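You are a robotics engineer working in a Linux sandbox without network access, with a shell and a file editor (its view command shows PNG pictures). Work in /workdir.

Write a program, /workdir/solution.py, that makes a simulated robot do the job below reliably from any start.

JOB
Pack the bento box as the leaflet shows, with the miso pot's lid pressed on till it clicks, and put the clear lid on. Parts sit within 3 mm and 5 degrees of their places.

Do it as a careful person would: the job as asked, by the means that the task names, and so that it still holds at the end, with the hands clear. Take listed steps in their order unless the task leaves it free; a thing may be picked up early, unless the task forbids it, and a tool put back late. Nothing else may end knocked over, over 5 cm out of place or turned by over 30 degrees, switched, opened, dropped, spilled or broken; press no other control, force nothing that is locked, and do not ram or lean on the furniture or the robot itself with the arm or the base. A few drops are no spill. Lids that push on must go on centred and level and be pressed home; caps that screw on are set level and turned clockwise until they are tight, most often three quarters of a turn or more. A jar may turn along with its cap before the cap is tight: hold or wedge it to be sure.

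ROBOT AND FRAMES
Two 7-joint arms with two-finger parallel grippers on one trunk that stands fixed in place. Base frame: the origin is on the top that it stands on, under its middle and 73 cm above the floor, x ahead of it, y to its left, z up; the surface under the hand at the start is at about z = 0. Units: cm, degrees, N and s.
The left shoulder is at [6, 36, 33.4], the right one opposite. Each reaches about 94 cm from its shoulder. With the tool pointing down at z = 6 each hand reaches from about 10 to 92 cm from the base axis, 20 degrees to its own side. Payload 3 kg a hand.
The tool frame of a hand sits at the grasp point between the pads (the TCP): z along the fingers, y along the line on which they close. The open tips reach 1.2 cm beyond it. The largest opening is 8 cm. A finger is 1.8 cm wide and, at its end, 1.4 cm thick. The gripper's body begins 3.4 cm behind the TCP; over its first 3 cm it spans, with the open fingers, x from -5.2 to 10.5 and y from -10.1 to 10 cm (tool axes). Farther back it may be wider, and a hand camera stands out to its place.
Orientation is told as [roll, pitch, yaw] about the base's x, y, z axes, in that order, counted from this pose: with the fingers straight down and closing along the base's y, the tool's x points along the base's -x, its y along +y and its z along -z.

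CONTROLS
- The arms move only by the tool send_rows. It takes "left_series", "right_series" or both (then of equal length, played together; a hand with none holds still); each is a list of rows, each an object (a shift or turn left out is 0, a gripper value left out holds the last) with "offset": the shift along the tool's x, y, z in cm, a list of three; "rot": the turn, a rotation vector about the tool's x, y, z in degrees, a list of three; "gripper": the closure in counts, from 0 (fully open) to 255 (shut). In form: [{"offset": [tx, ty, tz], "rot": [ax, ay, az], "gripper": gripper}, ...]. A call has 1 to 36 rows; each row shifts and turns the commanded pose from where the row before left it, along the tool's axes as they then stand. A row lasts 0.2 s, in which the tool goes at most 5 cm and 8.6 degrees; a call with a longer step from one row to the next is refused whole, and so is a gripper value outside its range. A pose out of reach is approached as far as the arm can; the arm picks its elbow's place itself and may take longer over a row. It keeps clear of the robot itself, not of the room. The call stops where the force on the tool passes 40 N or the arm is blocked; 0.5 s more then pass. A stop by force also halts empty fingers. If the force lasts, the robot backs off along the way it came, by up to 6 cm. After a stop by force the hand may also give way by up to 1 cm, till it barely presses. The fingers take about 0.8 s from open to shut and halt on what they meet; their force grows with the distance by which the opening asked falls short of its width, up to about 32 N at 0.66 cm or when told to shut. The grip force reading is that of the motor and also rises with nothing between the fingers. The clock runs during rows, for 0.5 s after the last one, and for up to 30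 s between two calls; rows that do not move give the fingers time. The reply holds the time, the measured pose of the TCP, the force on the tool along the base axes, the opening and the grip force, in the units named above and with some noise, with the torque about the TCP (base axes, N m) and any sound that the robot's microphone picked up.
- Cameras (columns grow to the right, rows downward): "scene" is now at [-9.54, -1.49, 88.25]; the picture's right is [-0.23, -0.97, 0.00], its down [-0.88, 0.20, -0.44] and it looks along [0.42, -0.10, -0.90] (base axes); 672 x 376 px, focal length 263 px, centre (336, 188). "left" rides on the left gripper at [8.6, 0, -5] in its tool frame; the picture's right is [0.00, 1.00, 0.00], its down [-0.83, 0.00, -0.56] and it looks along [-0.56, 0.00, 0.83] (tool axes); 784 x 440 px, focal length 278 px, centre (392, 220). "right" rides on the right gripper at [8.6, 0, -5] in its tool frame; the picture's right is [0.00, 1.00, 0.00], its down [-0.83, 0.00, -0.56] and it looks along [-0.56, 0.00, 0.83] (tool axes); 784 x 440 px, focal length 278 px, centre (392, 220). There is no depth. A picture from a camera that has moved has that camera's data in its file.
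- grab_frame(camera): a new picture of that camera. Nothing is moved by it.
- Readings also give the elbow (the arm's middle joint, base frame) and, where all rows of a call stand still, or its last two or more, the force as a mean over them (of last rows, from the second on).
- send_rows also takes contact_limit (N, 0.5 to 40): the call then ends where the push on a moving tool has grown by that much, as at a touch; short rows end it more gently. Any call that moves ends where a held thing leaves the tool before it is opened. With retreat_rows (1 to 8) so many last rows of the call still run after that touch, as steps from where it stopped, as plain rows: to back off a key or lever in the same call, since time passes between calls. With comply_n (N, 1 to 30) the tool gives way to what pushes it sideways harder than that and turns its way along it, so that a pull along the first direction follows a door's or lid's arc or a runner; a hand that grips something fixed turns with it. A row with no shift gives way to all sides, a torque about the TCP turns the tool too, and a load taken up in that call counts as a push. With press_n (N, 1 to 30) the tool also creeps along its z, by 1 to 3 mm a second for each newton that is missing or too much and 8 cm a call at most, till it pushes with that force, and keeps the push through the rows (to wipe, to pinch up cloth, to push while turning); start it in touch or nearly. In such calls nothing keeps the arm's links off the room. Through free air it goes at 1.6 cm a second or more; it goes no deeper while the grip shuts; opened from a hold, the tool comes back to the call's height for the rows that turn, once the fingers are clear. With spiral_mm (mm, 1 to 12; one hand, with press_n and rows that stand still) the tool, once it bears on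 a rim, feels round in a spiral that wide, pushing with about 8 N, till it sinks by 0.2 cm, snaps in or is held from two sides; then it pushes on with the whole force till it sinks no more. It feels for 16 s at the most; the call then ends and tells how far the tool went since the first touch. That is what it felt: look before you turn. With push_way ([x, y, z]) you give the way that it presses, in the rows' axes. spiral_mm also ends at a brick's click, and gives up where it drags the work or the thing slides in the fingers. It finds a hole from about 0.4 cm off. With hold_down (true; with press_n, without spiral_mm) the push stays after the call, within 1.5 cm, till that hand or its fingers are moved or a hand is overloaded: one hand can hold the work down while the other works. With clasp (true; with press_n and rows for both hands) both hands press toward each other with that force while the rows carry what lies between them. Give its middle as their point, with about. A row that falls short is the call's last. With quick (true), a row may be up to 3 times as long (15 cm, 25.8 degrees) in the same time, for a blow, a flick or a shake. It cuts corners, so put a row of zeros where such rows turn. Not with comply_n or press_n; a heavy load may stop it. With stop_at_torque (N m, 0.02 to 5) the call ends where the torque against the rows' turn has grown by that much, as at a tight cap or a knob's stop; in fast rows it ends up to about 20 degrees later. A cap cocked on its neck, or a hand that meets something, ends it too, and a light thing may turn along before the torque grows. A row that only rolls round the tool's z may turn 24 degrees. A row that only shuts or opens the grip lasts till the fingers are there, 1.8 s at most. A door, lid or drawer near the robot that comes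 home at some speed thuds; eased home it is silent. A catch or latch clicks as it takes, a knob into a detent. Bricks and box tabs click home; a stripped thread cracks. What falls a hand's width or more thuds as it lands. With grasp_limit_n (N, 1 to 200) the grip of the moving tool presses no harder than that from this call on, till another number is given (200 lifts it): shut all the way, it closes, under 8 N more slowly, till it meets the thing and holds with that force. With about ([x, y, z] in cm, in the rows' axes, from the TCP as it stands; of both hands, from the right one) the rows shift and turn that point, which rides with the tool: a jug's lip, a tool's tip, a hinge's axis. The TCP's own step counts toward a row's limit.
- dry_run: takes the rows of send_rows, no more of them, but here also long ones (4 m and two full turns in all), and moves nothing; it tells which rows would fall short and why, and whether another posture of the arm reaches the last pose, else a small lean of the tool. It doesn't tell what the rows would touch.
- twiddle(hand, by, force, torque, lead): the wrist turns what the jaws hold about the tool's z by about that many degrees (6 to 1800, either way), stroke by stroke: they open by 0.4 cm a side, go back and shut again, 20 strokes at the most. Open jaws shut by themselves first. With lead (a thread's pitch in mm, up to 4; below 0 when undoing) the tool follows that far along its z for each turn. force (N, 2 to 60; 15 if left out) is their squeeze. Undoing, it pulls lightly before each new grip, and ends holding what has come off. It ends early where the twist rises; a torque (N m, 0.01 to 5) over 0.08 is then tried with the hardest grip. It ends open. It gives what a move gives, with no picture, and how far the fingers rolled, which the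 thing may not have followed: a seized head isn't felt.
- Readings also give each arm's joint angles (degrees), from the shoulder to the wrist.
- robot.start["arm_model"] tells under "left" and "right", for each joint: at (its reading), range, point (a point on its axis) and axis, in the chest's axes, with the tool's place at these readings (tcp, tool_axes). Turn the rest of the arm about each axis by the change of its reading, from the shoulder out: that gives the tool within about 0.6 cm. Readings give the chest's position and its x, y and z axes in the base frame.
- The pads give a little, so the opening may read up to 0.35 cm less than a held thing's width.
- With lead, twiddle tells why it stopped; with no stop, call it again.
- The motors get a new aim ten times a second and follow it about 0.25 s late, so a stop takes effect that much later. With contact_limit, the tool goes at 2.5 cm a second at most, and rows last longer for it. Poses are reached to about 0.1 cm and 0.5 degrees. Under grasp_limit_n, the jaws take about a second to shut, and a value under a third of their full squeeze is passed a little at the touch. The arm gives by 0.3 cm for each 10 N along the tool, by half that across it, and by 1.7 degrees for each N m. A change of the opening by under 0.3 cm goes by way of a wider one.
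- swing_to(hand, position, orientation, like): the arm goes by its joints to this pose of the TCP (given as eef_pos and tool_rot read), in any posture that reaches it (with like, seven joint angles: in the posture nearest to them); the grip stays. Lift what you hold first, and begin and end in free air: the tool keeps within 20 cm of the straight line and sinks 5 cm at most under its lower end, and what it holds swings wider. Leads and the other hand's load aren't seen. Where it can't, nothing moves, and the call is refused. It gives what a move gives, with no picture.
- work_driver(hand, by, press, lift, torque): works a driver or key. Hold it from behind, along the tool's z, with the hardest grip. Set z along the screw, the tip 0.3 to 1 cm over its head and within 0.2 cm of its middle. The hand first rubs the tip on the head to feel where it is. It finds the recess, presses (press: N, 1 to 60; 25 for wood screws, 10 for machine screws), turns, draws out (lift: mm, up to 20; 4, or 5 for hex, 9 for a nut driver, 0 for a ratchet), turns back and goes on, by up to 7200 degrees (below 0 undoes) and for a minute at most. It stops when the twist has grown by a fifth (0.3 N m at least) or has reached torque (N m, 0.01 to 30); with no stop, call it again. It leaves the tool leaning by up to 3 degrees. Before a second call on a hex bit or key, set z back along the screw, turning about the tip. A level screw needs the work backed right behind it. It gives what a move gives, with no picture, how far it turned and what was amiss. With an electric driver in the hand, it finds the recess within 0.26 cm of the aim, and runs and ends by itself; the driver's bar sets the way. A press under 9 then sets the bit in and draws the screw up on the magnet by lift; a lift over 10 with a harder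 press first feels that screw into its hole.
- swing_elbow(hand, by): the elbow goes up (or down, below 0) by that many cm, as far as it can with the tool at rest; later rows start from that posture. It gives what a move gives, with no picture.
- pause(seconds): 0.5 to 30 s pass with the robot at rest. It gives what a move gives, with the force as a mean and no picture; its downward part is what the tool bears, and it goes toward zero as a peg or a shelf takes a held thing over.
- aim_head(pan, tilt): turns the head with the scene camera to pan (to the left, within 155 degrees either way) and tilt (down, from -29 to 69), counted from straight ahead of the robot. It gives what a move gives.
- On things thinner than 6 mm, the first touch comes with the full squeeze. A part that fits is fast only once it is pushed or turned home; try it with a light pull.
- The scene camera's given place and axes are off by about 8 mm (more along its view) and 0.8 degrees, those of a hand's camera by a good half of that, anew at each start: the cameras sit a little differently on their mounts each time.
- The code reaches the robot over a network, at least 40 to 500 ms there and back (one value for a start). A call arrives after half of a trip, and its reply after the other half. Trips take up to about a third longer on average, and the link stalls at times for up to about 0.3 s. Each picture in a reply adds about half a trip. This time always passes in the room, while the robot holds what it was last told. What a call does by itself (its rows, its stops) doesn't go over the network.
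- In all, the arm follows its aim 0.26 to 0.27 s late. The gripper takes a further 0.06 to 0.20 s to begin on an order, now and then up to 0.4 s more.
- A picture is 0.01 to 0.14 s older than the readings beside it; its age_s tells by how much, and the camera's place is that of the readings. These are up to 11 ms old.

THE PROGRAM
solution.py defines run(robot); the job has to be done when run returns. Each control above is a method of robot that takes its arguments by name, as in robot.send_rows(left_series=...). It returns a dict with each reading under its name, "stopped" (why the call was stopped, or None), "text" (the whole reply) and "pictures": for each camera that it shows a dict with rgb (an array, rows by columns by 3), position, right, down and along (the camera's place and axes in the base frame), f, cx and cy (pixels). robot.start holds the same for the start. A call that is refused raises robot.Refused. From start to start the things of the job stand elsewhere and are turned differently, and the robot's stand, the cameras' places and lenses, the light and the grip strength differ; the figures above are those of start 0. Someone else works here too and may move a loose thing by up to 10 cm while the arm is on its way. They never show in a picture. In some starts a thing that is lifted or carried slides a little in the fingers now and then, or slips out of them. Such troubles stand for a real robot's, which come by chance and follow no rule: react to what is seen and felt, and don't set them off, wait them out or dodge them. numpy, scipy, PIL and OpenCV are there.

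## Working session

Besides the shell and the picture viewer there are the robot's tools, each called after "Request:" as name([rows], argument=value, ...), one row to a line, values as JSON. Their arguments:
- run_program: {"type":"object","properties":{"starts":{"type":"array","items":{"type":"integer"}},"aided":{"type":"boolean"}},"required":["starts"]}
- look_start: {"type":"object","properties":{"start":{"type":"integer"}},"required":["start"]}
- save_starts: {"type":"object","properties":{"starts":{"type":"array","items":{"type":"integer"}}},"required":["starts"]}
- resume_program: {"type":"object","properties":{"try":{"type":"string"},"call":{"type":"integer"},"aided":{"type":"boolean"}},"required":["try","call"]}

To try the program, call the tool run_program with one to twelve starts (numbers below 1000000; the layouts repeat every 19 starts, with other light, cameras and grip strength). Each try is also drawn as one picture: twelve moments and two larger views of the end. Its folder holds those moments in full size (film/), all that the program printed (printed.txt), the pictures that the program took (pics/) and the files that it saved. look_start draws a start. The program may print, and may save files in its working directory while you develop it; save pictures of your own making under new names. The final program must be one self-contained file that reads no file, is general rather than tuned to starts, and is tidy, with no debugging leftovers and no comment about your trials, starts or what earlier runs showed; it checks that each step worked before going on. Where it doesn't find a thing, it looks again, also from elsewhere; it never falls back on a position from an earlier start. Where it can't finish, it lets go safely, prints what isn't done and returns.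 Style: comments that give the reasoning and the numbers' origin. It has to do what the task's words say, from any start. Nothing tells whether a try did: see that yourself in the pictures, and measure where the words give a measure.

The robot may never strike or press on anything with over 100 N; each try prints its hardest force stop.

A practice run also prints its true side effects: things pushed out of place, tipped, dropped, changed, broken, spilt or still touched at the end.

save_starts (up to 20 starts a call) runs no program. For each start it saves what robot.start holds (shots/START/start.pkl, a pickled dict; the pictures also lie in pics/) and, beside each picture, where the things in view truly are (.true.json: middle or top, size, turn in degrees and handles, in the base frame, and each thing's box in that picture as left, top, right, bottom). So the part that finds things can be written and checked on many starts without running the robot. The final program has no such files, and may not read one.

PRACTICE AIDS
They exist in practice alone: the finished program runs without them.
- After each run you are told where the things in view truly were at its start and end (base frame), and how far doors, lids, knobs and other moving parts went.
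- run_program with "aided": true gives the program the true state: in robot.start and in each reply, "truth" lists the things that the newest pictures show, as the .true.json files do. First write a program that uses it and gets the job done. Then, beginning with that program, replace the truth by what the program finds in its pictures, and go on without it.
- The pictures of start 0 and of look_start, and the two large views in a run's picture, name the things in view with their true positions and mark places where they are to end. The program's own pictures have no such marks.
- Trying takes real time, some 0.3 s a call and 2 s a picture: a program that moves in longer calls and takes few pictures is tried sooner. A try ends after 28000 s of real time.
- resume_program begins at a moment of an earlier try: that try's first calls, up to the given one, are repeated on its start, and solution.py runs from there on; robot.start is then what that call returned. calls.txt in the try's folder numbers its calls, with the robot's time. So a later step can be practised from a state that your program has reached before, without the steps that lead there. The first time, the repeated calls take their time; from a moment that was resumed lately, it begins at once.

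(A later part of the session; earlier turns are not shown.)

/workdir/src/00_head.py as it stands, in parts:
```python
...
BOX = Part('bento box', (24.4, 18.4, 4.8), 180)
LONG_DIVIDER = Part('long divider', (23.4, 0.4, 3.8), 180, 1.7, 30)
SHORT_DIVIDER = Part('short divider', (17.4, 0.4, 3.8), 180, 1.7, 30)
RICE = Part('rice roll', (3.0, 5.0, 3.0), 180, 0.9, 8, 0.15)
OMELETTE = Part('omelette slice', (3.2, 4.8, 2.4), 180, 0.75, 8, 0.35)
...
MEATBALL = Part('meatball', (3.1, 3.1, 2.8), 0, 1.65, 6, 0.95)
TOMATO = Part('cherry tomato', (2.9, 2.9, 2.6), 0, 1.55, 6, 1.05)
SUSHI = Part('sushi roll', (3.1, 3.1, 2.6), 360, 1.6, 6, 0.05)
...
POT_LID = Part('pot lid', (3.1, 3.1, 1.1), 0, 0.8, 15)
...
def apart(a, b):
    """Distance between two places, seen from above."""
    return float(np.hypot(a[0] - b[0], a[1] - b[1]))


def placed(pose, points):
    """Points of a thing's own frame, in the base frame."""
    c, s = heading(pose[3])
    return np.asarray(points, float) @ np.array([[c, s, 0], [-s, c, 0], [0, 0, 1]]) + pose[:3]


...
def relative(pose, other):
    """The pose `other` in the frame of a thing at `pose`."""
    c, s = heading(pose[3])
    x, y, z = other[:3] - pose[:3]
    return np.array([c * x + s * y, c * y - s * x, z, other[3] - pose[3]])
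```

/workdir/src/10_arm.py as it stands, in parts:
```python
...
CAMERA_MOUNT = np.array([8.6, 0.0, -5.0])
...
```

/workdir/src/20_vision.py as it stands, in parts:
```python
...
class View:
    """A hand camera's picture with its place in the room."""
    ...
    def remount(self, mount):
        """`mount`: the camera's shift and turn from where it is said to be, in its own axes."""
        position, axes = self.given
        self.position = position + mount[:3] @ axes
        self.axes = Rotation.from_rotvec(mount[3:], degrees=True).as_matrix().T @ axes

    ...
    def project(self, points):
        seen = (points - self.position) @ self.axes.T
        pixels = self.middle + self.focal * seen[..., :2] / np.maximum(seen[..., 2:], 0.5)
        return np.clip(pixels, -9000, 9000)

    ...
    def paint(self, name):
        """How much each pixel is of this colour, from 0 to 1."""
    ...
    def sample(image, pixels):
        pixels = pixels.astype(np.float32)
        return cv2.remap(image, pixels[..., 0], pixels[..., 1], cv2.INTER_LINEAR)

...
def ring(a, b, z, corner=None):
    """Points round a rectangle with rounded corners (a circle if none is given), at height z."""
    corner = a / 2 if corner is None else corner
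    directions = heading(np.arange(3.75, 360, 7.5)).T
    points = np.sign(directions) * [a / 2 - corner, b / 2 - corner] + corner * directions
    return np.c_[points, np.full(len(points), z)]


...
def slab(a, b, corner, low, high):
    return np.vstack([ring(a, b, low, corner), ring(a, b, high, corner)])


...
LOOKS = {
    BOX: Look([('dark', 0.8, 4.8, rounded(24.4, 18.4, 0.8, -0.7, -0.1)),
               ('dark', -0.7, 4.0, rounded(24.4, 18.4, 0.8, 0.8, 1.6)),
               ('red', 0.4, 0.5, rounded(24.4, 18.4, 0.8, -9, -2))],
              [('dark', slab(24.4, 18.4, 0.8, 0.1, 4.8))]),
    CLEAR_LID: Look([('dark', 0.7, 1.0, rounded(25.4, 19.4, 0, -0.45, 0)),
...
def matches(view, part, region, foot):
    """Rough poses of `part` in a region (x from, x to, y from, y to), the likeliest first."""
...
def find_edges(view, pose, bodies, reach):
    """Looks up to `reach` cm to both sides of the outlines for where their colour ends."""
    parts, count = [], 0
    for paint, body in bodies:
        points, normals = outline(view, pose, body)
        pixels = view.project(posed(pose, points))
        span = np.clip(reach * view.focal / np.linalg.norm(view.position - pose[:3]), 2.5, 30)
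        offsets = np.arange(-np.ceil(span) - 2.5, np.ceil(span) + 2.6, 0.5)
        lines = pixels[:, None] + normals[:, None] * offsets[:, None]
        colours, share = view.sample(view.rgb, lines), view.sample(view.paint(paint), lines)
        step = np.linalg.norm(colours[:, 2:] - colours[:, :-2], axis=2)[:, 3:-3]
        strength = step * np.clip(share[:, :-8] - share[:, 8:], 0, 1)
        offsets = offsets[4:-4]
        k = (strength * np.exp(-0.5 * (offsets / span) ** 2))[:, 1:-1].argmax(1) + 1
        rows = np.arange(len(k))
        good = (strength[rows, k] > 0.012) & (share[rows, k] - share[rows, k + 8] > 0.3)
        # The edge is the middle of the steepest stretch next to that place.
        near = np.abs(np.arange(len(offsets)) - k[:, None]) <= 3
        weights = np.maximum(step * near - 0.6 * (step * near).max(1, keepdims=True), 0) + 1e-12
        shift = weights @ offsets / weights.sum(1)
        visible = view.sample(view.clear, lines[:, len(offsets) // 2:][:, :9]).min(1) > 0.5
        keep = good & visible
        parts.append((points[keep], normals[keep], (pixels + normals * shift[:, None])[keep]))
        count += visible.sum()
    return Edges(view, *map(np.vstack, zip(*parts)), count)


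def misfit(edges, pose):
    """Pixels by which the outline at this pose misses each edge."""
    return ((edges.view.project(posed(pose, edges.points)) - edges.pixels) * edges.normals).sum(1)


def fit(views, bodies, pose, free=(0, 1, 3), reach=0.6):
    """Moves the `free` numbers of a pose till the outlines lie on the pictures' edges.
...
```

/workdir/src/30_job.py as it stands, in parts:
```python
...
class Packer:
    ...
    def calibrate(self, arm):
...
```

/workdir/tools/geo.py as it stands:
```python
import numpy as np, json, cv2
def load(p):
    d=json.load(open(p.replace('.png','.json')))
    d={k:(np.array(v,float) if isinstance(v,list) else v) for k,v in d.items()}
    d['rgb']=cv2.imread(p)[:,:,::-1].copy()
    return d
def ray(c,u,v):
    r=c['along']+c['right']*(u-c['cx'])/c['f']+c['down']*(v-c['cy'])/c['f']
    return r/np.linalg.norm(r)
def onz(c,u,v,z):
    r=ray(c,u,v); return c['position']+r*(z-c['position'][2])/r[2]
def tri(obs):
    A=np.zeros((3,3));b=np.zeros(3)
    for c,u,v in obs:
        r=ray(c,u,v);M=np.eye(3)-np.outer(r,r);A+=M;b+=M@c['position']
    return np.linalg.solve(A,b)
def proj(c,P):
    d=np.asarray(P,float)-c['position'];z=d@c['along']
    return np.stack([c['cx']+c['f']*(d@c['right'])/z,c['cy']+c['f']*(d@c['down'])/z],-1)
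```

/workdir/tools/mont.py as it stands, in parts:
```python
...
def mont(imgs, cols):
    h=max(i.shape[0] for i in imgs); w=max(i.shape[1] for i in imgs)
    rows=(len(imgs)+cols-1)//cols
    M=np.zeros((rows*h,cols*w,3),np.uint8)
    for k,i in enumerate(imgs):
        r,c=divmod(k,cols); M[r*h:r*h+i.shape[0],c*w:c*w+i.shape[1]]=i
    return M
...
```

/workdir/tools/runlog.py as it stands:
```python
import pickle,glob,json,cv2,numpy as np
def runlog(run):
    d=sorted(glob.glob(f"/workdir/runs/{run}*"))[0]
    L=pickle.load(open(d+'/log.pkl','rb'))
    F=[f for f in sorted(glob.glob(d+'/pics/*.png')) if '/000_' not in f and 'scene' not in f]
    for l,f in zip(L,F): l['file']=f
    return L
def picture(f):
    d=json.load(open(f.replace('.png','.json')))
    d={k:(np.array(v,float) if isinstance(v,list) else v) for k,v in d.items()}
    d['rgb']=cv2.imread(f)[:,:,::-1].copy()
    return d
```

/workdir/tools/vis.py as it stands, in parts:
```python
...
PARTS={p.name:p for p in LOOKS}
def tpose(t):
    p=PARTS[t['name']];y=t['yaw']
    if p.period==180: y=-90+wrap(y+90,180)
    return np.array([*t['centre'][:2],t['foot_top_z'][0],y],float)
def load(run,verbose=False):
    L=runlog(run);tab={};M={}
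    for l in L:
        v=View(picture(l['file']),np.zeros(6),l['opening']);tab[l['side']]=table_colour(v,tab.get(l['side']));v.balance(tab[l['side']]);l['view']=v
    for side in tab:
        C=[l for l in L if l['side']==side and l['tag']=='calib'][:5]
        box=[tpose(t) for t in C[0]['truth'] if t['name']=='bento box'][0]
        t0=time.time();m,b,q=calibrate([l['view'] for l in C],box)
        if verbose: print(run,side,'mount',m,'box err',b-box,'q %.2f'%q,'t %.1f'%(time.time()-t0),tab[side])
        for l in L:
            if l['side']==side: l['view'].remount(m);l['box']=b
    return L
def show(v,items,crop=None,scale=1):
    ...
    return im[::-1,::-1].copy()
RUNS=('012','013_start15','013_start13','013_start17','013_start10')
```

```bash
cd /workdir && cat > /tmp/t.py <<'E'
exec(open('/workdir/tools/vis.py').read())
for r in ('014_start3','014_start15'):
    L=load(r)
    for side in ('right','left'):
        C=[l for l in L if l['side']==side and l['tag']=='calib'];E=[L[[id(x) for x in L].index(id(l))-1] for l in C]
        box=[tpose(t) for t in C[0]['truth'] if t['name']=='bento box'][0]
        m,b,q=calibrate([l['view'] for l in C],box);print(r,side,m,b-box,'%.2f'%q)
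        for l,e in zip(C,E):
            e['view'].remount(m)
            p,q=fit([l['view']],LOOKS[BOX].bodies,b,free=(0,1,2,3),reach=.3);p2,q2=fit([e['view']],LOOKS[BOX].bodies,b,free=(0,1,2,3),reach=.3)
            if side=='right' or r[-1]=='5': print('   ',p-b,'%.2f'%q,'early',p2-p,picture(e['file'])['age_s'],'moved',l['view'].position-e['view'].position)
E
python3 /tmp/t.py; head -8 runs/014_start3/notes.txt
```

```text
014_start3 right [ 0.89 -0.01 -0.36 -0.03  0.21  0.12] [-0.06 -0.13  0.   -0.  ] 0.59
    [ 0.01 -0.17 -0.04  0.01] 0.71 early [ 0.01  0.01  0.   -0.01] 0.021 moved [-0.02  0.02  0.01]
    [0.04 0.02 0.03 0.01] 0.66 early [-0.   -0.01  0.    0.01] 0.026 moved [ 0.01  0.01 -0.  ]
    [-0.01  0.19 -0.06  0.01] 0.73 early [-0.   -0.02  0.01  0.  ] 0.03 moved [ 0.02  0.05 -0.01]
    [-0.05  0.05 -0.02 -0.4 ] 0.73 early [ 0. -0. -0. -0.] 0.033 moved [ 0.01 -0.01  0.01]
    [-0.02  0.02 -0.03 -0.29] 0.72 early [ 0.01 -0.    0.01  0.02] 0.034 moved [-0.01  0.    0.  ]
    [ 0.    0.09 -0.1   0.18] 0.82 early [-0.    0.01 -0.    0.01] 0.038 moved [-0.03 -0.01 -0.  ]
    [-0.    0.04  0.01  0.02] 0.78 early [-0.   -0.01 -0.01 -0.  ] 0.032 moved [ 0.01 -0.    0.  ]
014_start3 left [-0.19 -0.06  0.14  0.16  0.44 -0.18] [ 0.06 -0.1   0.    0.05] 0.53
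014_start15 right [-0.32 -0.38  0.82 -0.28  0.3  -0.64] [-0.04  0.06  0.   -0.02] 0.62
    [-0.01 -0.09 -0.05  0.04] 0.78 early [ 0.   -0.01 -0.   -0.  ] 0.027 moved [-0.02  0.01 -0.  ]
    [ 0.02  0.01 -0.02  0.02] 0.83 early [-0.   -0.01  0.01  0.02] 0.055 moved [0.01 0.01 0.  ]
    [ 0.01  0.12 -0.05 -0.04] 0.68 early [ 0.01  0.01 -0.01 -0.  ] 0.049 moved [0.   0.03 0.  ]
    [-0.05 -0.01  0.    0.03] 0.91 early [-0.    0.    0.01 -0.  ] 0.027 moved [ 0.01 -0.   -0.  ]
    [-0.01 -0.05  0.01 -0.02] 0.91 early [-0.  0.  0. -0.] 0.043 moved [ 0. -0. -0.]
    [-0.06 -0.04  0.01 -0.04] 0.96 early [ 0.    0.01 -0.    0.02] 0.048 moved [-0.01 -0.01 -0.01]
    [0.   0.05 0.01 0.  ] 0.94 early [-0.01  0.   -0.   -0.  ] 0.031 moved [ 0.01 -0.01  0.  ]
014_start15 left [-0.67 -0.08 -0.9   0.1   0.32 -0.34] [-0.08  0.05  0.    0.04] 0.56
    [ 0.02  0.24 -0.04 -0.11] 0.66 early [ 0.   -0.01  0.01 -0.03] 0.039 moved [0. 0. 0.]
    [-0.   -0.03 -0.03  0.03] 0.76 early [-0.01 -0.01 -0.01  0.  ] 0.056 moved [-0.   -0.03 -0.  ]
    [-0.01 -0.15 -0.1  -0.03] 0.81 early [ 0.   -0.    0.    0.01] 0.03 moved [ 0.01 -0.01 -0.  ]
    [-0.17 -0.02  0.02  0.06] 0.83 early [-0.    0.01 -0.   -0.05] 0.042 moved [0.01 0.   0.01]
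    [0.02 0.01 0.01 0.02] 0.88 early [ 0. -0.  0. -0.] 0.055 moved [-0. -0.  0.]
    [-0.01  0.01  0.01  0.06] 0.88 early [0.   0.01 0.01 0.03] 0.057 moved [-0.02  0.01 -0.01]
    [-0.03 -0.2  -0.03  0.  ] 0.85 early [ 0.   -0.01  0.01  0.01] 0.05 moved [-0.    0.01 -0.01]
[ 0.05 -0.02 -0.01  0.    0.1 ] [ 0.09  0.04  0.17  0.1  -0.1 ]
[ 0.    0.08 -0.02  0.    0.  ] [ 0.08  0.29  0.09  0.1  -0.1 ]
[ 0.01 -0.02 -0.02  0.    0.1 ] [-0.28  0.11  0.    0.1  -0.1 ]
[-0.02  0.01  0.01 -0.1  -0.1 ] [-0.09  0.33  0.25  0.1  -0.1 ]
[ 0.    0.02 -0.01  0.    0.1 ] [-0.18  0.14 -0.05  0.1  -0.1 ]
[ 0.    0.07 -0.01  0.    0.1 ] [-0.16 -0.08  0.16  0.1  -0.1 ]
[ 0.02 -0.02  0.    0.    0.1 ] [-0.25 -0.18 -0.01 -0.2   0.2 ]
[ 0.   0.   0.  -0.2  0. ] [-0.02  0.06 -0.16  0.   -0.2 ]
```

```bash
cd /workdir && cat > /tmp/t.py <<'E'
exec(open('/workdir/tools/vis.py').read())
def body(s): return np.vstack([ring(s[0],s[1],4.8-s[5],s[2]),ring(s[0]-2*s[3],s[1]-2*s[3],s[4],s[2])])
sets=[]
for r in ('014_start3','014_start15'):
    L=load(r)
    for side in ('right','left'):
        C=[l for l in L if l['side']==side and l['tag']=='calib']
        box=[tpose(t) for t in C[0]['truth'] if t['name']=='bento box'][0]
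        V=[l['view'] for l in C];m,b,q=calibrate(V,box);sets.append((V,m,b,box))
def solve(free,s0,ff=False):
    s=np.array(s0,float);X=np.r_[s[free],0,0,np.concatenate([np.r_[m,b[[0,1,3]]] for V,m,b,_ in sets])];n=len(free)
    def apply(X):
        s[free]=X[:n];out=[]
        for k,(V,*_) in enumerate(sets):
            x=X[n+2+9*k:][:9]
            for v in V: v.remount(x[:6]);v.focal=278.5*(1+ff*X[n])
            out.append(np.array([x[6],x[7],0,x[8]]))
        return out
    for it in range(3):
        B=apply(X);b0=body(s);F=[]
        for (V,*_),b in zip(sets,B):
            for v in V:
                e=find_edges(v,b,[('dark',b0)],0.4 if it==0 else .2)
                P=e.points;F.append((e,b,(P[:,2]-s[4])/(4.8-s[5]-s[4])))
        s1=s.copy()
        def res(X):
            B=apply(X);R=[];k=0
            for (V,*_),b in zip(sets,B):
                for v in V:
                    e,_,t=F[k];k+=1;P=e.points.copy()
                    for a in (0,1): P[:,a]*=(s[a]-2*s[3]*(1-t))/(s1[a]-2*s1[3]*(1-t))
                    P[:,2]=s[4]+t*(4.8-s[5]-s[4])
                    R.append(misfit(e._replace(points=P),b))
            return np.concatenate(R+[X[n:n+2]*1e-3])
        r=least_squares(res,X,loss='cauchy',f_scale=.5,max_nfev=15);X=r.x
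    R=res(X);print(free,ff,'shape',s,'f %.4f'%X[n],'cost %.0f'%r.cost,'med',np.median(abs(R)))
    B=apply(X)
    for k,((V,m,b,box),bb) in enumerate(zip(sets,B)):
        print('  ',X[n+2+9*k:][:6],bb-box, 'views:',' '.join('%.2f,%.2f,%.1f'%tuple((fit([v],[('dark',body(s))],bb,reach=.25)[0]-bb)[[0,1,3]]) for v in V))
solve([3],[24.4,18.4,.8,0,0,0]);solve([0,1,3,5],[24.4,18.4,.8,0.3,0,0]);solve([0,1,3,5],[24.4,18.4,.8,0.3,0,0],True)
E
python3 /tmp/t.py
```

```text
[3] False shape [24.4  18.4   0.8   0.39  0.    0.  ] f 0.0000 cost 1183 med 0.38831337670256394
   [ 0.86 -0.01 -0.36 -0.01  0.31  0.13] [-0.06 -0.13  0.    0.05] views: 0.00,-0.06,-0.1 0.03,0.04,-0.1 0.00,-0.07,-0.1 -0.08,0.05,-0.5 -0.02,0.01,-0.2 -0.00,0.01,0.2 -0.00,0.03,0.0
   [-0.19 -0.06  0.14  0.17  0.43 -0.18] [ 0.06 -0.09  0.    0.05] views: -0.01,0.11,-0.0 0.03,0.01,0.0 0.01,-0.02,0.0 -0.11,0.00,-0.2 -0.02,0.02,-0.0 -0.01,0.02,0.0 0.01,-0.06,0.0
   [-0.34 -0.38  0.82 -0.28  0.32 -0.63] [-0.04  0.06  0.   -0.02] views: -0.01,0.01,0.0 0.03,0.01,0.0 0.01,0.04,-0.0 -0.05,-0.02,0.0 0.00,-0.07,-0.1 -0.05,-0.04,0.0 0.00,0.04,0.0
   [-0.62 -0.03 -0.87  0.17  0.19 -0.35] [-0.06  0.02  0.    0.01] views: 0.02,0.10,-0.2 0.01,0.00,0.0 0.01,0.08,0.0 -0.14,-0.01,0.2 -0.00,0.00,-0.0 -0.03,0.01,-0.0 -0.00,-0.14,0.0
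[0, 1, 3, 5] False shape [24.32 18.34  0.8   0.32  0.    0.22] f 0.0000 cost 959 med 0.26947940907286616
   [ 0.95 -0.25 -0.08 -0.4   0.17  0.11] [-0.1  -0.11  0.   -0.01] views: -0.00,-0.05,-0.0 0.01,0.03,-0.0 -0.01,-0.05,-0.1 0.02,0.01,-0.2 -0.01,0.01,-0.1 0.02,0.02,0.2 0.00,0.00,0.0
   [-0.2  -0.21  0.4  -0.03  0.4  -0.16] [ 0.02 -0.12  0.    0.02] views: -0.01,0.07,0.0 0.02,0.01,0.0 -0.01,-0.01,0.0 0.00,-0.01,-0.0 -0.01,0.01,0.0 0.04,0.00,-0.0 -0.00,0.00,0.0
   [-0.27 -0.5   1.09 -0.41  0.25 -0.68] [-0.08  0.08  0.   -0.  ] views: -0.01,0.01,0.0 0.01,0.02,0.0 -0.02,0.02,0.0 0.08,-0.01,0.0 0.01,-0.01,-0.1 -0.00,-0.02,0.0 -0.00,-0.00,-0.0
   [-0.68 -0.16 -0.59  0.06  0.18 -0.35] [-0.11 -0.03  0.    0.01] views: 0.02,0.06,-0.1 0.00,-0.00,0.0 0.01,0.06,0.0 -0.01,-0.02,0.1 -0.01,0.00,-0.0 -0.01,0.02,-0.0 0.00,-0.02,0.0
[0, 1, 3, 5] True shape [24.32 18.34  0.8   0.32  0.    0.21] f -0.0019 cost 954 med 0.2671174467100116
   [ 0.95 -0.24 -0.06 -0.4   0.16  0.11] [-0.1  -0.11  0.   -0.01] views: 0.00,-0.06,-0.0 0.01,0.03,-0.0 -0.01,-0.05,-0.1 0.02,0.01,-0.1 -0.01,0.01,-0.1 0.01,0.02,0.2 0.00,-0.00,0.0
   [-0.21 -0.2   0.42 -0.    0.42 -0.16] [ 0.02 -0.12  0.    0.03] views: -0.02,0.09,-0.0 0.02,0.01,0.0 -0.01,-0.01,0.0 -0.00,-0.01,-0.0 -0.01,0.01,0.0 0.03,0.01,-0.0 -0.00,0.00,0.0
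   [-0.27 -0.48  1.11 -0.37  0.26 -0.68] [-0.08  0.08  0.    0.01] views: -0.01,0.01,0.0 0.01,0.02,0.0 -0.02,0.04,0.0 0.07,-0.01,0.0 0.01,0.00,-0.1 -0.00,-0.02,0.0 -0.00,-0.00,-0.0
   [-0.68 -0.15 -0.57  0.06  0.19 -0.35] [-0.11 -0.03  0.    0.02] views: 0.02,0.07,-0.1 0.00,-0.00,0.0 0.01,0.06,0.0 -0.01,-0.02,0.1 -0.01,0.00,-0.0 -0.01,0.02,-0.0 0.00,-0.02,0.0
```

```bash
cd /workdir && cat tools/ba.py | head -60; python3 - <<'E'
import sys;sys.path.insert(0,'tools')
from runlog import *;from mont import mont
L=runlog('012')
a=cv2.imread(L[16]['file'])[::-1,::-1];b=cv2.imread(L[10]['file'])[::-1,::-1]
import glob
c=cv2.imread(L[44]['file'])[::-1,::-1];d=cv2.imread(L[14]['file'])[::-1,::-1]
cv2.imwrite('view/a.png',mont([b,d,cv2.imread(L[22]['file'])[::-1,::-1],c],2))
E
```

```text
import sys; sys.path.insert(0,'/workdir/tools')
from geo import *
import glob, itertools
from scipy.optimize import least_squares
from scipy.spatial.transform import Rotation as Rot
def feats(c):
    g=cv2.cvtColor(c['rgb'],cv2.COLOR_RGB2GRAY);m=np.full(g.shape,255,np.uint8)
    cv2.fillPoly(m,[np.array([[100,440],[215,305],[300,305],[300,400],[220,440]]),np.array([[684,440],[570,305],[490,305],[490,400],[560,440]])],0)
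    k,d=cv2.SIFT_create(contrastThreshold=0.02,enable_precise_upscale=True).detectAndCompute(g,m)
    return np.array([p.pt for p in k]),d
def Rc(c):
    M=np.stack([c['right'],c['down'],c['along']],1);u,s,vt=np.linalg.svd(M);return u@vt
def rays(c,uv,x):
    q=(uv-[c['cx']+x[8],c['cy']+x[9]])/(c['f']*(1+x[6]));r2=(q**2).sum(1,keepdims=True);q=q*(1+x[7]*r2+x[10]*r2**2)
    R=c['R']@Rot.from_rotvec(np.radians(x[3:6])).as_matrix()
    d=np.c_[q,np.ones(len(q))]@R.T
    return c['position']+c['R']@x[:3],d/np.linalg.norm(d,axis=1,keepdims=True)
def res(pairs,x):
    out=[]
    for a,b,u,v in pairs:
        p,d=rays(a,u,x);q,e=rays(b,v,x);t=q-p;t/=np.linalg.norm(t)
        n1=np.cross(t,d);n2=np.cross(t,e)
        out.append((n1*e).sum(1)/np.sqrt((n1**2).sum(1)+(n2**2).sum(1))*278)
    return out
def solve(files,frees,verbose=True):
    C=[load(f) for f in files]
    for c in C:c['R']=Rc(c);c['k'],c['d']=feats(c)
    pairs=[];bf=cv2.BFMatcher()
    for a,b in itertools.combinations(C,2):
        if np.linalg.norm(a['position']-b['position'])<3:continue
        m=[p for p,q in bf.knnMatch(a['d'],b['d'],k=2) if p.distance<.7*q.distance]
        if len(m)<10:continue
        u=a['k'][[p.queryIdx for p in m]];v=b['k'][[p.trainIdx for p in m]]
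        ok=abs(res([(a,b,u,v)],np.zeros(11))[0])<8
        if ok.sum()>8:pairs.append((a,b,u[ok],v[ok]))
    print(len(pairs),sum(len(p[2]) for p in pairs))
    for free in frees:
        def f(y):
            x=np.zeros(11);x[free]=y;return np.concatenate(res(pairs,x))
        s=least_squares(f,np.zeros(len(free)),loss='soft_l1',f_scale=1.0,x_scale='jac')
        s=least_squares(f,s.x,loss='cauchy',f_scale=.3,x_scale='jac')
        x=np.zeros(11);x[free]=s.x
        print(np.round(x,4),'med',np.median(abs(f(s.x))).round(3),'was',np.median(abs(f(s.x*0))).round(3))
    if verbose:print('pair means',np.round([np.median(r) for r in res(pairs,x)],2)[:60])
    return x
if __name__=='__main__':
    np.set_printoptions(suppress=True,linewidth=200)
    solve(sys.argv[1:],[list(range(6)),list(range(7)),list(range(8)),list(range(10)),list(range(11))])
```

View /workdir/view/a.png

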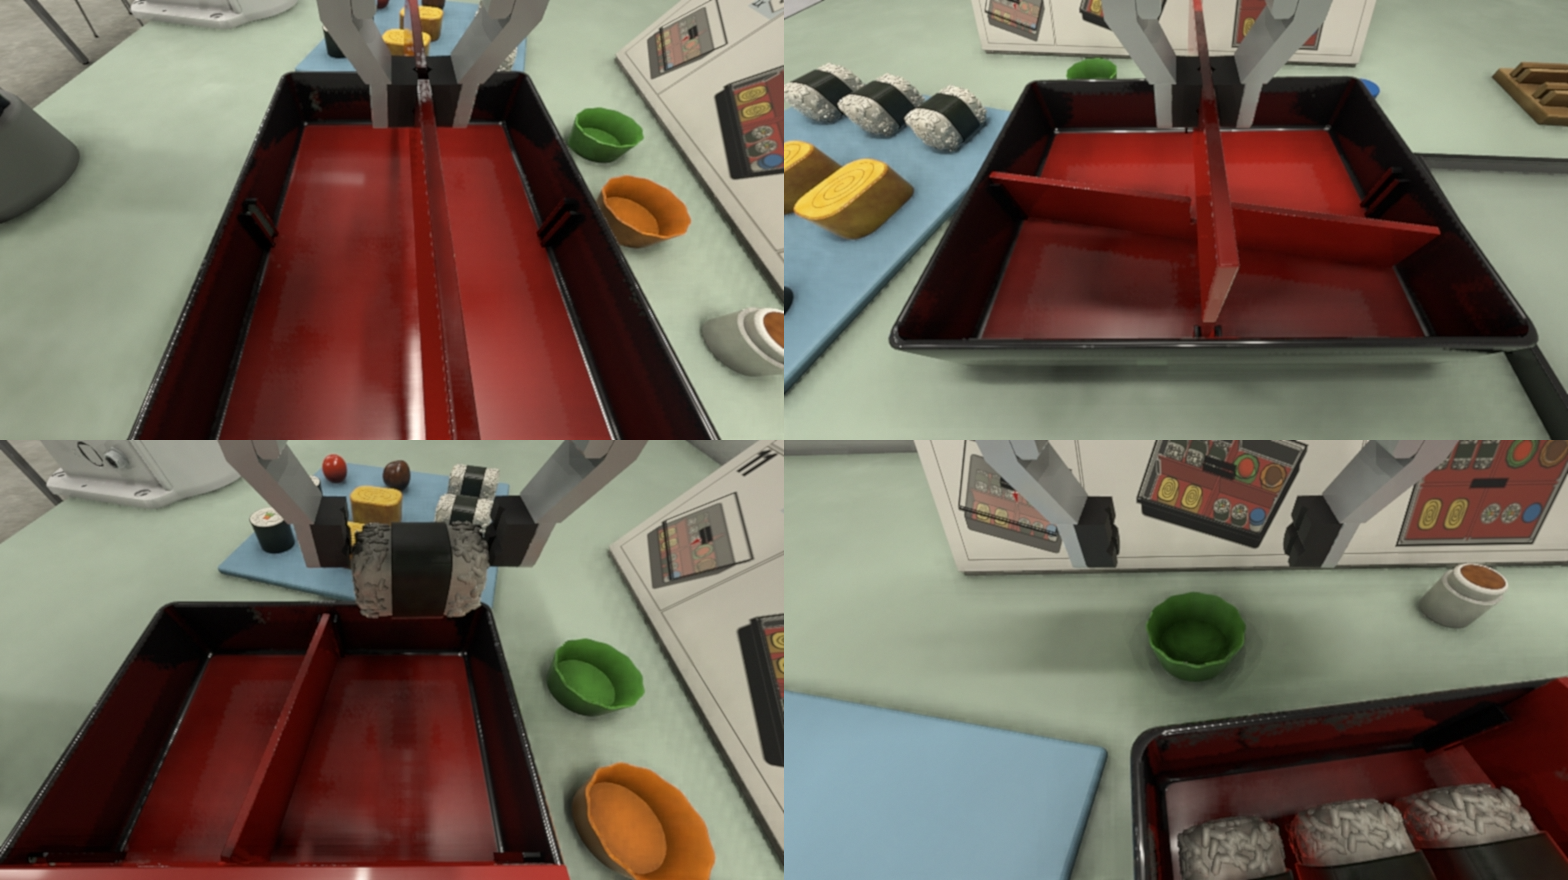

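```bash
cd /workdir && cat > /tmp/t.py <<'E'
exec(open('/workdir/tools/vis.py').read())
import ba,io,contextlib,pickle
src=open('/workdir/tools/ba.py').read().replace("c['cx']+x[8],c['cy']+x[9]","c['cx']-.5+x[8],c['cy']-.5+x[9]").replace("if __name__","if 0 and __name__")
B={};exec(src,B)
M={}
for r,side,others in (('014_start3','right',['012']),('014_start3','left',[]),('014_start15','right',['013_start15']),('014_start15','left',['013_start15'])):
    F=[l['file'] for q in [r]+others for l in runlog(q) if l['side']==side and l['tag'] in('calib','survey')]
    print(r,side,len(F));M[r,side]=B['solve'](F,[list(range(6))],False)[:6]
pickle.dump(M,open('/tmp/mounts.pkl','wb'))
E
time python3 /tmp/t.py
```

```text
014_start3 right 18
53 1727
[ 0.98 -0.21 -0.24 -0.36  0.08  0.12  0.    0.    0.    0.    0.  ] med 0.207 was 0.746
014_start3 left 7
5 121
[-0.34 -0.18  0.55  0.13  0.59 -0.32  0.    0.    0.    0.    0.  ] med 0.196 was 0.303
014_start15 right 17
30 548
[-0.28 -0.51  0.99 -0.32  0.2  -0.63  0.    0.    0.    0.    0.  ] med 0.284 was 0.827
014_start15 left 11
14 612
[-0.66 -0.15 -0.67  0.08  0.16 -0.38  0.    0.    0.    0.    0.  ] med 0.133 was 0.865
real	0m6.384s
user	0m8.735s
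sys	0m0.466s
```

```bash
cd /workdir && cat > /tmp/t.py <<'E'
exec(open('/workdir/tools/vis.py').read())
import pickle
M=pickle.load(open('/tmp/mounts.pkl','rb'))
body=np.vstack([ring(24.35,18.35,4.65,.8),ring(23.7,17.7,0,.8)])
D=[];sets=[]
for (r,side),m in M.items():
    if (r,side)==('014_start3','left'): continue
    C=[l for q in [r]+(['012'] if r[-1]=='3' else ['013_start15']) for l in load(q) if l['side']==side and l['tag'] in('calib','survey')]
    for l in C: l['view'].remount(m)
    box=[tpose(t) for t in C[0]['truth'] if t['name']=='bento box'][0] if side=='right' else box0
    box0=box
    b,q=fit([l['view'] for l in C],[('dark',body)],box,reach=.4);print(b-box,q)
    for l in C:
        v=l['view'];e=find_edges(v,b,[('dark',body)],.25);P=e.points
        k=(P[:,2]>4.6)&((abs(P[:,0])<11)|(abs(P[:,1])<8));P=P[k]
        rays=np.c_[(e.pixels[k]-v.middle)/v.focal,np.ones(k.sum())]@v.axes
        D.append((len(sets),v.position,rays,P))
    sets.append(b)
def res(x,info=False):
    R=[];A=[]
    for s,c,rays,P in D:
        b=sets[s]+[x[5+3*s],x[6+3*s],0,x[7+3*s]];c=relative(b,np.append(c,0))[:3];r=placed(np.array([0,0,0,-b[3]]),rays)
        ax=(abs(P[:,0])<11).astype(int);i=np.arange(len(P));sg=np.sign(P[i,ax])
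        u=np.c_[r[i,ax]*sg,r[:,2]];u/=np.linalg.norm(u,axis=1,keepdims=True);n=np.c_[-u[:,1],u[:,0]]
        w=np.c_[c[ax]*sg-(np.where(ax,x[1],x[0])/2-x[3]),np.full(len(P),c[2]-x[2])]
        d=(w*n).sum(1)-x[3];R.append(d*278/np.linalg.norm(w,axis=1)-x[4]);A.append(np.degrees(np.arctan2(u[:,0],-u[:,1])))
    return (np.concatenate(R),np.concatenate(A)) if info else np.concatenate(R)
for free in ([2],[2,4],[2,3,4],[0,1,2,3,4],[0,1,2]):
    x=np.r_[24.4,18.4,4.6,0.2 if 3 in free or len(free)<3 else 0,0,np.zeros(9)];F=free+list(range(5,14))
    def f(y): x[F]=y;return res(x)
    s=least_squares(f,x[F],loss='cauchy',f_scale=.4);R,A=res(x,True);print(x[:5].round(3).tolist(),'cost %.0f'%s.cost,'by angle',np.array([np.median(R[(A>a)&(A<a+10)]) for a in range(-10,60,10)]))
E
time python3 /tmp/t.py 2>&1 | grep -v Warn
```

```text
[-0.09 -0.13  0.   -0.11] 0.7026568682871679
[-0.08  0.05  0.    0.05] 0.8093454258675079
[-0.1  -0.    0.    0.05] 0.8191681735985533
[24.4, 18.4, 4.525, 0.2, 0.0] cost 1094 by angle [ 0.11  0.23 -0.12 -0.05  0.03 -0.16 -0.21]
[24.4, 18.4, 4.506, 0.2, 0.123] cost 1090 by angle [ 0.04  0.19 -0.16 -0.11  0.06 -0.13 -0.18]
[24.4, 18.4, 4.535, 0.136, 0.08] cost 1089 by angle [ 0.08  0.2  -0.18 -0.12  0.04 -0.11 -0.1 ]
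[24.563, 18.581, 4.531, 0.193, -0.873] cost 1022 by angle [-0.17  0.04 -0.03 -0.16 -0.05 -0.06  0.16]
[24.437, 18.432, 4.571, 0.0, 0.0] cost 1084 by angle [ 0.01  0.11 -0.26 -0.26 -0.    0.    0.12]
real	0m14.841s
user	0m21.206s
sys	0m1.141s
```

```bash
cd /workdir && cat > /tmp/t.py <<'E'
exec(open('/workdir/tools/vis.py').read())
import pickle
M=pickle.load(open('/tmp/mounts.pkl','rb'))
ims=[]
for r,box in (('014_start3',[30.61,-3.43,0,-86.11]),('014_start15',[31.32,-0.35,0,-91.95])):
    C=[l for l in load(r) if l['side']=='right' and l['tag']=='calib'];box=np.array(box)
    for l in (C[1],C[4],C[6]):
        v=l['view'];v.remount(M[r,'right']);raw=picture(l['file'])['rgb'][:,:,::-1]
        for side in range(4):
            t=np.linspace(-8,8,640);o=np.linspace(.5,-.9,56)
            T,O=np.meshgrid(t,o);P=[(T,9.2+O),(T,-9.2-O),(12.2+O,T),(-12.2-O,T)][side]
            im=View.sample(raw,v.project(placed(box,np.dstack([*P,np.full(T.shape,4.57)])))).copy();im=cv2.convertScaleAbs(im,alpha=1.3)
            im[20,::8]=(0,255,255);cv2.putText(im,['far','near','right','left'][side],(2,12),0,.4,(255,0,0));ims.append(im)
cv2.imwrite('view/a.png',mont([ims[i//2+12*(i%2)] for i in range(24)],2))
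E
python3 /tmp/t.py
```

```text
(no output)
```

View /workdir/view/a.png

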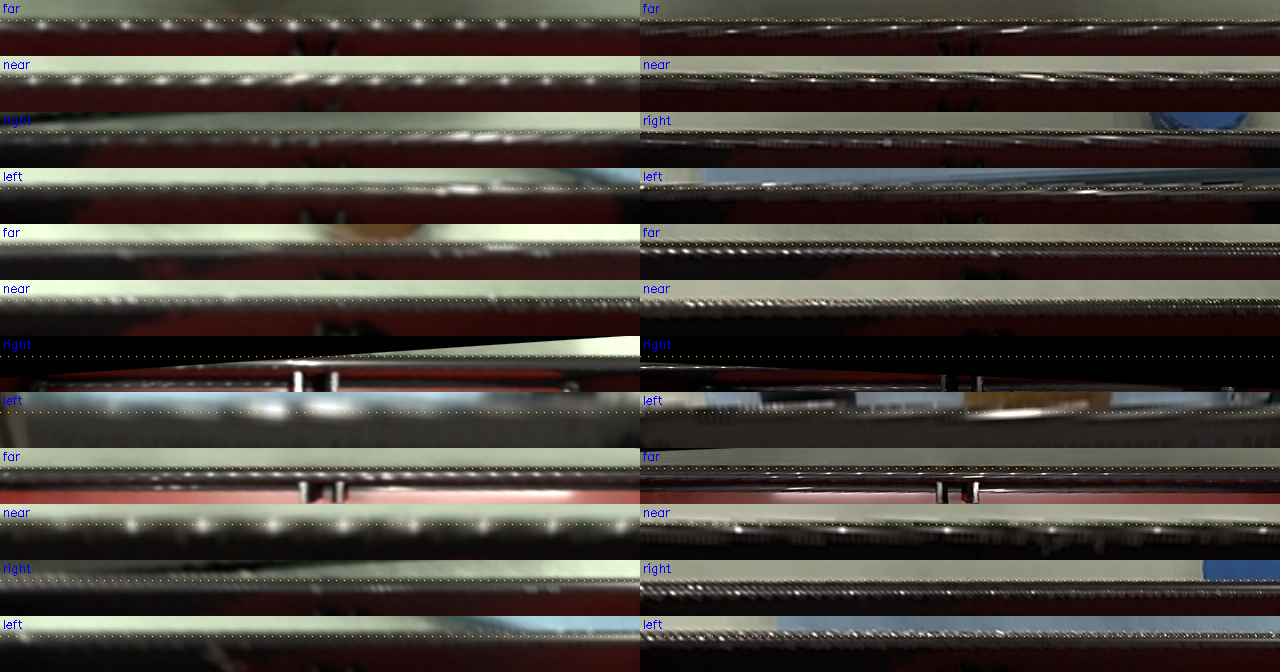

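```bash
cd /workdir && python3 - <<'E'
s=open('src/20_vision.py').read()
s=s.replace("[('dark', slab(24.4, 18.4, 0.8, 0.1, 4.8))]),","[('dark', np.vstack([ring(23.8, 17.8, 0, 0.8), ring(24.42, 18.42, 4.55, 0.8),\n                                   ring(24.3, 18.3, 4.68, 0.8)]))]),")
s=s.replace("""        colours, share = view.sample(view.rgb, lines), view.sample(view.paint(paint), lines)
""","""        colours, share = view.sample(view.rgb, lines), view.sample(view.paint(paint), lines)
        visible = view.sample(view.clear, lines[:, len(offsets) // 2 - 4:][:, :9]).min(1) > 0.5
        if paint == 'dark':
            # Black lacquer has dashes of light along its edges, and its walls mirror the
            # table: take the darkest of neighbouring lines, and the upper edges alone.
            colours = minimum_filter1d(colours, 7, axis=0, mode='wrap')
            share = -minimum_filter1d(-share, 7, axis=0, mode='wrap')
            visible &= points[:, 2] > 0.9 * body[:, 2].max()
""")
s=s.replace("        visible = view.sample(view.clear, lines[:, len(offsets) // 2:][:, :9]).min(1) > 0.5\n","")
open('src/20_vision.py','w').write(s)
s=open('src/00_head.py').read()
s=s.replace("from scipy.optimize","from scipy.ndimage import minimum_filter1d\nfrom scipy.optimize");open('src/00_head.py','w').write(s)
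E
cat > /tmp/t.py <<'E'
exec(open('/workdir/tools/vis.py').read())
import pickle
M=pickle.load(open('/tmp/mounts.pkl','rb'))
def tool_err(m,ref):
    # shift of a point seen at the hover, on its level, in tool x,y
    out=[]
    ax=np.array([[0,1,0],[-np.cos(.593),0,-np.sin(.593)],[-np.sin(.593),0,np.cos(.593)]])
    for P in ([0,0,6.],[8.6,0,16.]):
        P=np.array(P);A=lambda m:(CAMERA_MOUNT+m[:3]@ax,Rotation.from_rotvec(m[3:],degrees=True).as_matrix().T@ax)
        c,R=A(ref);d=R@(P-c);c2,R2=A(m);d=d@R2;out.append((c2+d*(P[2]-c2[2])/d[2]-P)[:2])
    return np.concatenate(out)
for r in ('014_start3','014_start15'):
    L=load(r)
    for side in ('right','left'):
        C=[l for l in L if l['side']==side and l['tag']=='calib']
        box=[tpose(t) for t in C[0]['truth'] if t['name']=='bento box'][0]
        for sel in (range(7),(0,2,3,4,6)):
            m,b,q=calibrate([C[i]['view'] for i in sel],box);print(r,side,m-M[r,side],'hover/top err',tool_err(m,M[r,side]),'box',b-box,'%.2f'%q)
        for l in C: l['view'].remount(m)
        print('      ',' '.join('%.2f,%.2f,%.1f'%tuple((fit([l['view']],LOOKS[BOX].bodies,b,reach=.25)[0]-b)[[0,1,3]]) for l in C))
E
python3 /tmp/t.py
```

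```text
014_start3 right [-0.06 -0.04  0.07 -0.07  0.1  -0.  ] hover/top err [ 0.03 -0.03 -0.04 -0.02] box [-0.1  -0.11  0.   -0.  ] 0.62
014_start3 right [-0.06 -0.04  0.06 -0.1   0.12  0.  ] hover/top err [ 0.03 -0.03 -0.04 -0.02] box [-0.1  -0.11  0.   -0.01] 0.62
       0.00,-0.02,-0.0 0.02,0.02,0.0 0.00,-0.00,-0.0 0.01,0.00,-0.1 -0.00,0.00,-0.0 -0.02,0.02,0.2 0.00,0.00,0.0
014_start3 left [ 0.15 -0.02 -0.23 -0.18 -0.21  0.16] hover/top err [-0.05  0.1   0.08  0.12] box [ 0.01 -0.12  0.    0.02] 0.67
014_start3 left [ 0.15 -0.03 -0.23 -0.2  -0.21  0.17] hover/top err [-0.05  0.1   0.08  0.12] box [ 0.01 -0.13  0.    0.02] 0.67
       0.00,0.03,0.0 0.03,0.01,0.0 0.00,-0.00,0.0 -0.03,-0.01,0.0 0.01,0.01,0.0 0.02,0.02,-0.0 -0.00,0.00,0.0
014_start15 right [ 0.01  0.04  0.02 -0.05  0.05 -0.02] hover/top err [-0.06  0.02 -0.06  0.02] box [-0.09  0.08  0.   -0.01] 0.84
014_start15 right [ 0.02  0.04  0.02 -0.05  0.05 -0.03] hover/top err [-0.07  0.03 -0.06  0.02] box [-0.09  0.08  0.   -0.01] 0.84
       -0.01,0.00,0.1 0.02,0.02,0.0 -0.01,0.01,0.0 0.05,0.00,0.0 0.02,-0.04,-0.1 -0.02,-0.02,0.0 -0.00,-0.01,-0.0
014_start15 left [ 0.01 -0.04 -0.01 -0.15  0.01  0.03] hover/top err [ 0.    0.01 -0.02  0.01] box [-0.11 -0.03  0.    0.01] 0.84
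014_start15 left [-0.01 -0.03 -0.01 -0.12  0.02  0.02] hover/top err [-0.   -0.   -0.02  0.  ] box [-0.11 -0.03  0.    0.01] 0.83
       0.01,0.02,-0.0 0.01,0.01,0.0 0.01,0.00,0.1 -0.05,-0.01,0.2 -0.01,0.00,-0.0 -0.04,0.05,0.1 -0.00,-0.02,-0.0
```

```bash
cd /workdir && cat > /tmp/t.py <<'E'
exec(open('/workdir/tools/vis.py').read())
FOOT={LONG_DIVIDER:1,SHORT_DIVIDER:1,RICE:.8,OMELETTE:.8,SUSHI:.8,TOMATO:.8,MEATBALL:.8}
S={};T={}
for r in RUNS:
    L=load(r);allt=[t for l in L[:3] for t in l['truth']]
    for l in L[:3]:
        v=l['view'];c=v.position;reg=(max(10,c[0]-22),min(58,c[0]+16),c[1]-24,c[1]+24)
        for part in LOOKS:
            t0=time.time();F=matches(v,part,reg,FOOT.get(part,0));T.setdefault(part.name,[]).append(time.time()-t0)
            tr={tuple(tpose(t)) for t in allt if t['name']==part.name}
            for sc,p in F:
                free=(0,1,3) if part.period==180 else (0,1)
                p2,q=fit([v],LOOKS[part].bodies,p,free)
                d=min([apart(p2,t) for t in tr]+[99]) if part is not POT_LID else (0 if sc==F[0][0] else 9)
                S.setdefault(part.name,[]).append((d,sc,q,r[-2:],p2))
            for t in tr:
                if abs(t[1]-c[1])<16 and not any(apart(p,t)<1.2 for _,p in F): print('missed',r,part.name,np.array(t),c)
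for n,s in S.items():
    g=np.array([x[:3] for x in s if x[0]<1]);b=sorted([x for x in s if x[0]>=1],key=lambda x:-x[1]*x[2])
    print('%-15s'%n,len(g),'err',np.percentile(g[:,0],[50,100]),'score',np.percentile(g[:,1],[0,20,50]),'q',np.percentile(g[:,2],[0,20,50]),'t%.2f'%np.mean(T[n]),'FALSE',len(b),' '.join('[%.2f %.2f %s %.0f,%.0f]'%(x[1],x[2],x[3],*x[4][:2]) for x in b[:3]))
E
python3 /tmp/t.py
```

```text
missed 012 long divider [ 47.6 -39.    1.  -93. ] [ 35.72 -31.15  36.25]
missed 012 green side cup [ 45.7   7.    0.  -93. ] [28.78 21.   36.11]
missed 013_start15 rice roll [ 42.3  32.    0.8 -89. ] [30.37 20.11 33.22]
missed 013_start15 green side cup [ 47.6   7.7   0.  -76. ] [30.37 20.11 33.22]
bento box       12 err [0.14 0.38] score [0.58 0.84 1.  ] q [0.82 0.87 0.96] t2.11 FALSE 67 [0.72 0.84 10 28,9] [0.83 0.65 17 31,-18] [0.71 0.68 17 31,-12]
bento lid       6 err [0.19 0.49] score [0.77 0.77 0.86] q [0.78 0.87 0.96] t2.87 FALSE 82 [0.51 0.56 10 24,-23] [0.60 0.47 12 30,-3] [0.48 0.51 17 30,-47]
long divider    7 err [0.31 0.49] score [0.61 0.64 0.67] q [0.52 0.52 0.76] t1.79 FALSE 83 [0.83 0.79 12 39,-3] [0.71 0.81 12 39,-4] [0.64 0.80 12 39,-2]
short divider   7 err [0.22 0.58] score [0.67 0.73 0.82] q [0.52 0.55 0.57] t1.43 FALSE 83 [0.75 0.91 13 49,-36] [0.90 0.75 15 49,-35] [0.65 0.88 12 39,-3]
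rice roll       21 err [0.22 0.62] score [1.26 1.33 1.44] q [0.47 0.55 0.66] t0.41 FALSE 69 [0.95 0.37 15 40,-10] [0.85 0.35 17 40,-4] [0.84 0.34 15 49,-31]
omelette slice  22 err [0.19 0.91] score [0.34 0.38 0.99] q [0.33 0.44 0.64] t0.17 FALSE 22 [0.43 0.28 17 23,9] [0.36 0.33 15 33,19] [0.36 0.29 12 43,-35]
sushi roll      13 err [0.11 0.25] score [0.81 1.06 1.07] q [0.78 0.83 0.89] t0.03 FALSE 77 [0.72 0.42 15 41,19] [0.67 0.41 12 38,23] [0.69 0.39 15 41,25]
miso pot        8 err [0.16 0.35] score [0.94 1.02 1.03] q [0.62 0.8  1.  ] t0.02 FALSE 82 [0.62 0.54 12 48,-28] [0.54 0.42 15 49,-28] [0.51 0.42 12 45,-31]
pot lid         6 err [0. 0.] score [0.53 0.82 0.95] q [0.8  0.96 1.  ] t0.02 FALSE 0 
cherry tomato   5 err [0.09 0.2 ] score [0.95 0.97 0.98] q [0.93 0.99 1.  ] t0.01 FALSE 74 [0.77 0.44 17 53,-39] [0.60 0.56 13 17,-14] [0.59 0.50 10 29,18]
meatball        5 err [0.16 0.29] score [0.8  0.81 0.83] q [0.9  0.92 1.  ] t0.02 FALSE 53 [0.75 0.65 12 45,-1] [0.57 0.79 15 46,-2] [0.90 0.50 10 46,10]
green side cup  8 err [0.22 0.34] score [0.71 0.84 0.96] q [0.75 0.92 0.95] t0.02 FALSE 1 [0.45 0.00 15 46,9]
orange side cup 7 err [0.18 0.33] score [0.73 0.96 1.  ] q [0.74 0.79 0.9 ] t0.02 FALSE 0 
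```

```bash
cd /workdir && cat >> tools/vis.py <<'E'
def joined(first,second):
    A=load(first);B=load(second);out=[]
    for side in ('right',):
        C=[l for l in A if l['side']==side and l['tag']=='calib'];box=[tpose(t) for t in C[0]['truth'] if t['name']=='bento box'][0]
        m,b,q=calibrate([l['view'] for l in C],box)
        for l in A+B:
            if l['side']==side and l['tag']!='early': l['view'].remount(m);l['box']=b;out.append(l)
    return out
E
cat > /tmp/t.py <<'E'
exec(open('/workdir/tools/vis.py').read())
ims=[]
for a,b in (('014_start15','013_start15'),('014_start3','012')):
    L=joined(a,b);wide=[l for l in L if l['tag'] in('survey','calib')];seen=set()
    for l in L:
        if not l['tag'].startswith('hover'): continue
        t=min(l['truth'],key=lambda t:apart(t['centre'],l['at']));part=PARTS[t['name']];tp=tpose(t)
        if part in seen or (part is RICE and b=='012' and tp[1]<20): continue
        seen.add(part);free=(0,1,3) if part.period==180 else (0,1);B=LOOKS[part].bodies
        W=[w['view'] for w in wide if apart(w['view'].position,tp)<0.9*w['view'].position[2]]
        pw,qw=fit(W,B,tp,free,.4);pz,_=fit(W,B,tp,free+(2,),.4);ph,qh=fit([l['view']],B,tp,free,.4)
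        print('%-15s'%part.name,len(W),'wide-true',pw-tp,'%.2f z %.2f'%(qw,pz[2]-tp[2]),'hover-wide (tool)',relative(np.r_[pw[:3],l['at'][3]],ph)[:2],'%.1f %.2f'%(ph[3]-pw[3],qh))
        if 'div' not in part.name: ims.append(show(l['view'],[(part,ph)],(ph,190),3))
cv2.imwrite('view/a.png',mont(ims[:12],4))
E
python3 /tmp/t.py
```

```text
long divider    2 wide-true [-0.1   0.09  0.   -0.31] 0.77 z -1.77 hover-wide (tool) [-0.05 -0.03] -0.2 0.82
short divider   4 wide-true [-0.08  0.12  0.   -0.49] 0.67 z -2.09 hover-wide (tool) [-0.12 -0.01] -0.1 0.80
miso pot        12 wide-true [-0.16  0.13  0.    0.  ] 0.97 z -0.04 hover-wide (tool) [0.08 0.04] 0.0 1.00
orange side cup 12 wide-true [-0.11  0.15  0.    0.  ] 0.88 z -0.20 hover-wide (tool) [-0.08  0.01] 0.0 0.70
green side cup  11 wide-true [-0.14  0.    0.    0.  ] 0.90 z -0.15 hover-wide (tool) [-0.05  0.07] 0.0 0.86
rice roll       3 wide-true [0.08 0.3  0.   6.13] 0.53 z 0.00 hover-wide (tool) [0.18 0.04] -7.1 0.39
omelette slice  5 wide-true [-0.09  0.08  0.   -0.65] 0.75 z -0.19 hover-wide (tool) [ 0.01 -0.04] -2.3 0.60
sushi roll      5 wide-true [-0.07  0.1   0.    0.  ] 0.96 z -0.20 hover-wide (tool) [-0.05  0.01] 0.0 0.72
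meatball        3 wide-true [-0.1   0.16  0.    0.  ] 0.92 z -0.07 hover-wide (tool) [ 0.1  -0.02] 0.0 0.41
cherry tomato   3 wide-true [-0.06  0.08  0.    0.  ] 0.98 z -0.32 hover-wide (tool) [0.01 0.07] 0.0 0.80
long divider    3 wide-true [-0.11 -0.16  0.    0.02] 0.52 z -0.15 hover-wide (tool) [-11.41  -0.08] 0.2 0.74
short divider   4 wide-true [-0.07 -0.01  0.   -0.15] 0.50 z -0.23 hover-wide (tool) [-0.15 -0.18] -1.5 0.31
rice roll       6 wide-true [ 0.1  -0.03  0.   -0.03] 0.52 z 0.36 hover-wide (tool) [0.19 0.01] 0.2 0.34
omelette slice  8 wide-true [-0.1  -0.12  0.    3.93] 0.89 z -0.12 hover-wide (tool) [ 0.01 -0.02] -3.6 0.77
orange side cup 13 wide-true [-0.1  -0.19  0.    0.  ] 0.76 z -0.14 hover-wide (tool) [-0.12  0.04] 0.0 0.62
green side cup  11 wide-true [-0.14 -0.14  0.    0.  ] 0.84 z -0.14 hover-wide (tool) [-0.11  0.06] 0.0 0.88
meatball        4 wide-true [-0.08 -0.03  0.    0.  ] 0.96 z -0.03 hover-wide (tool) [-0.08  0.02] 0.0 0.45
cherry tomato   3 wide-true [-0.06 -0.17  0.    0.  ] 1.00 z -0.30 hover-wide (tool) [0.02 0.05] 0.0 0.87
sushi roll      6 wide-true [-0.07 -0.09  0.    0.  ] 0.95 z -0.10 hover-wide (tool) [-0.1   0.02] 0.0 0.68
miso pot        11 wide-true [-0.04 -0.18  0.    0.  ] 0.66 z -0.15 hover-wide (tool) [-0.04  0.03] 0.0 0.69
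```

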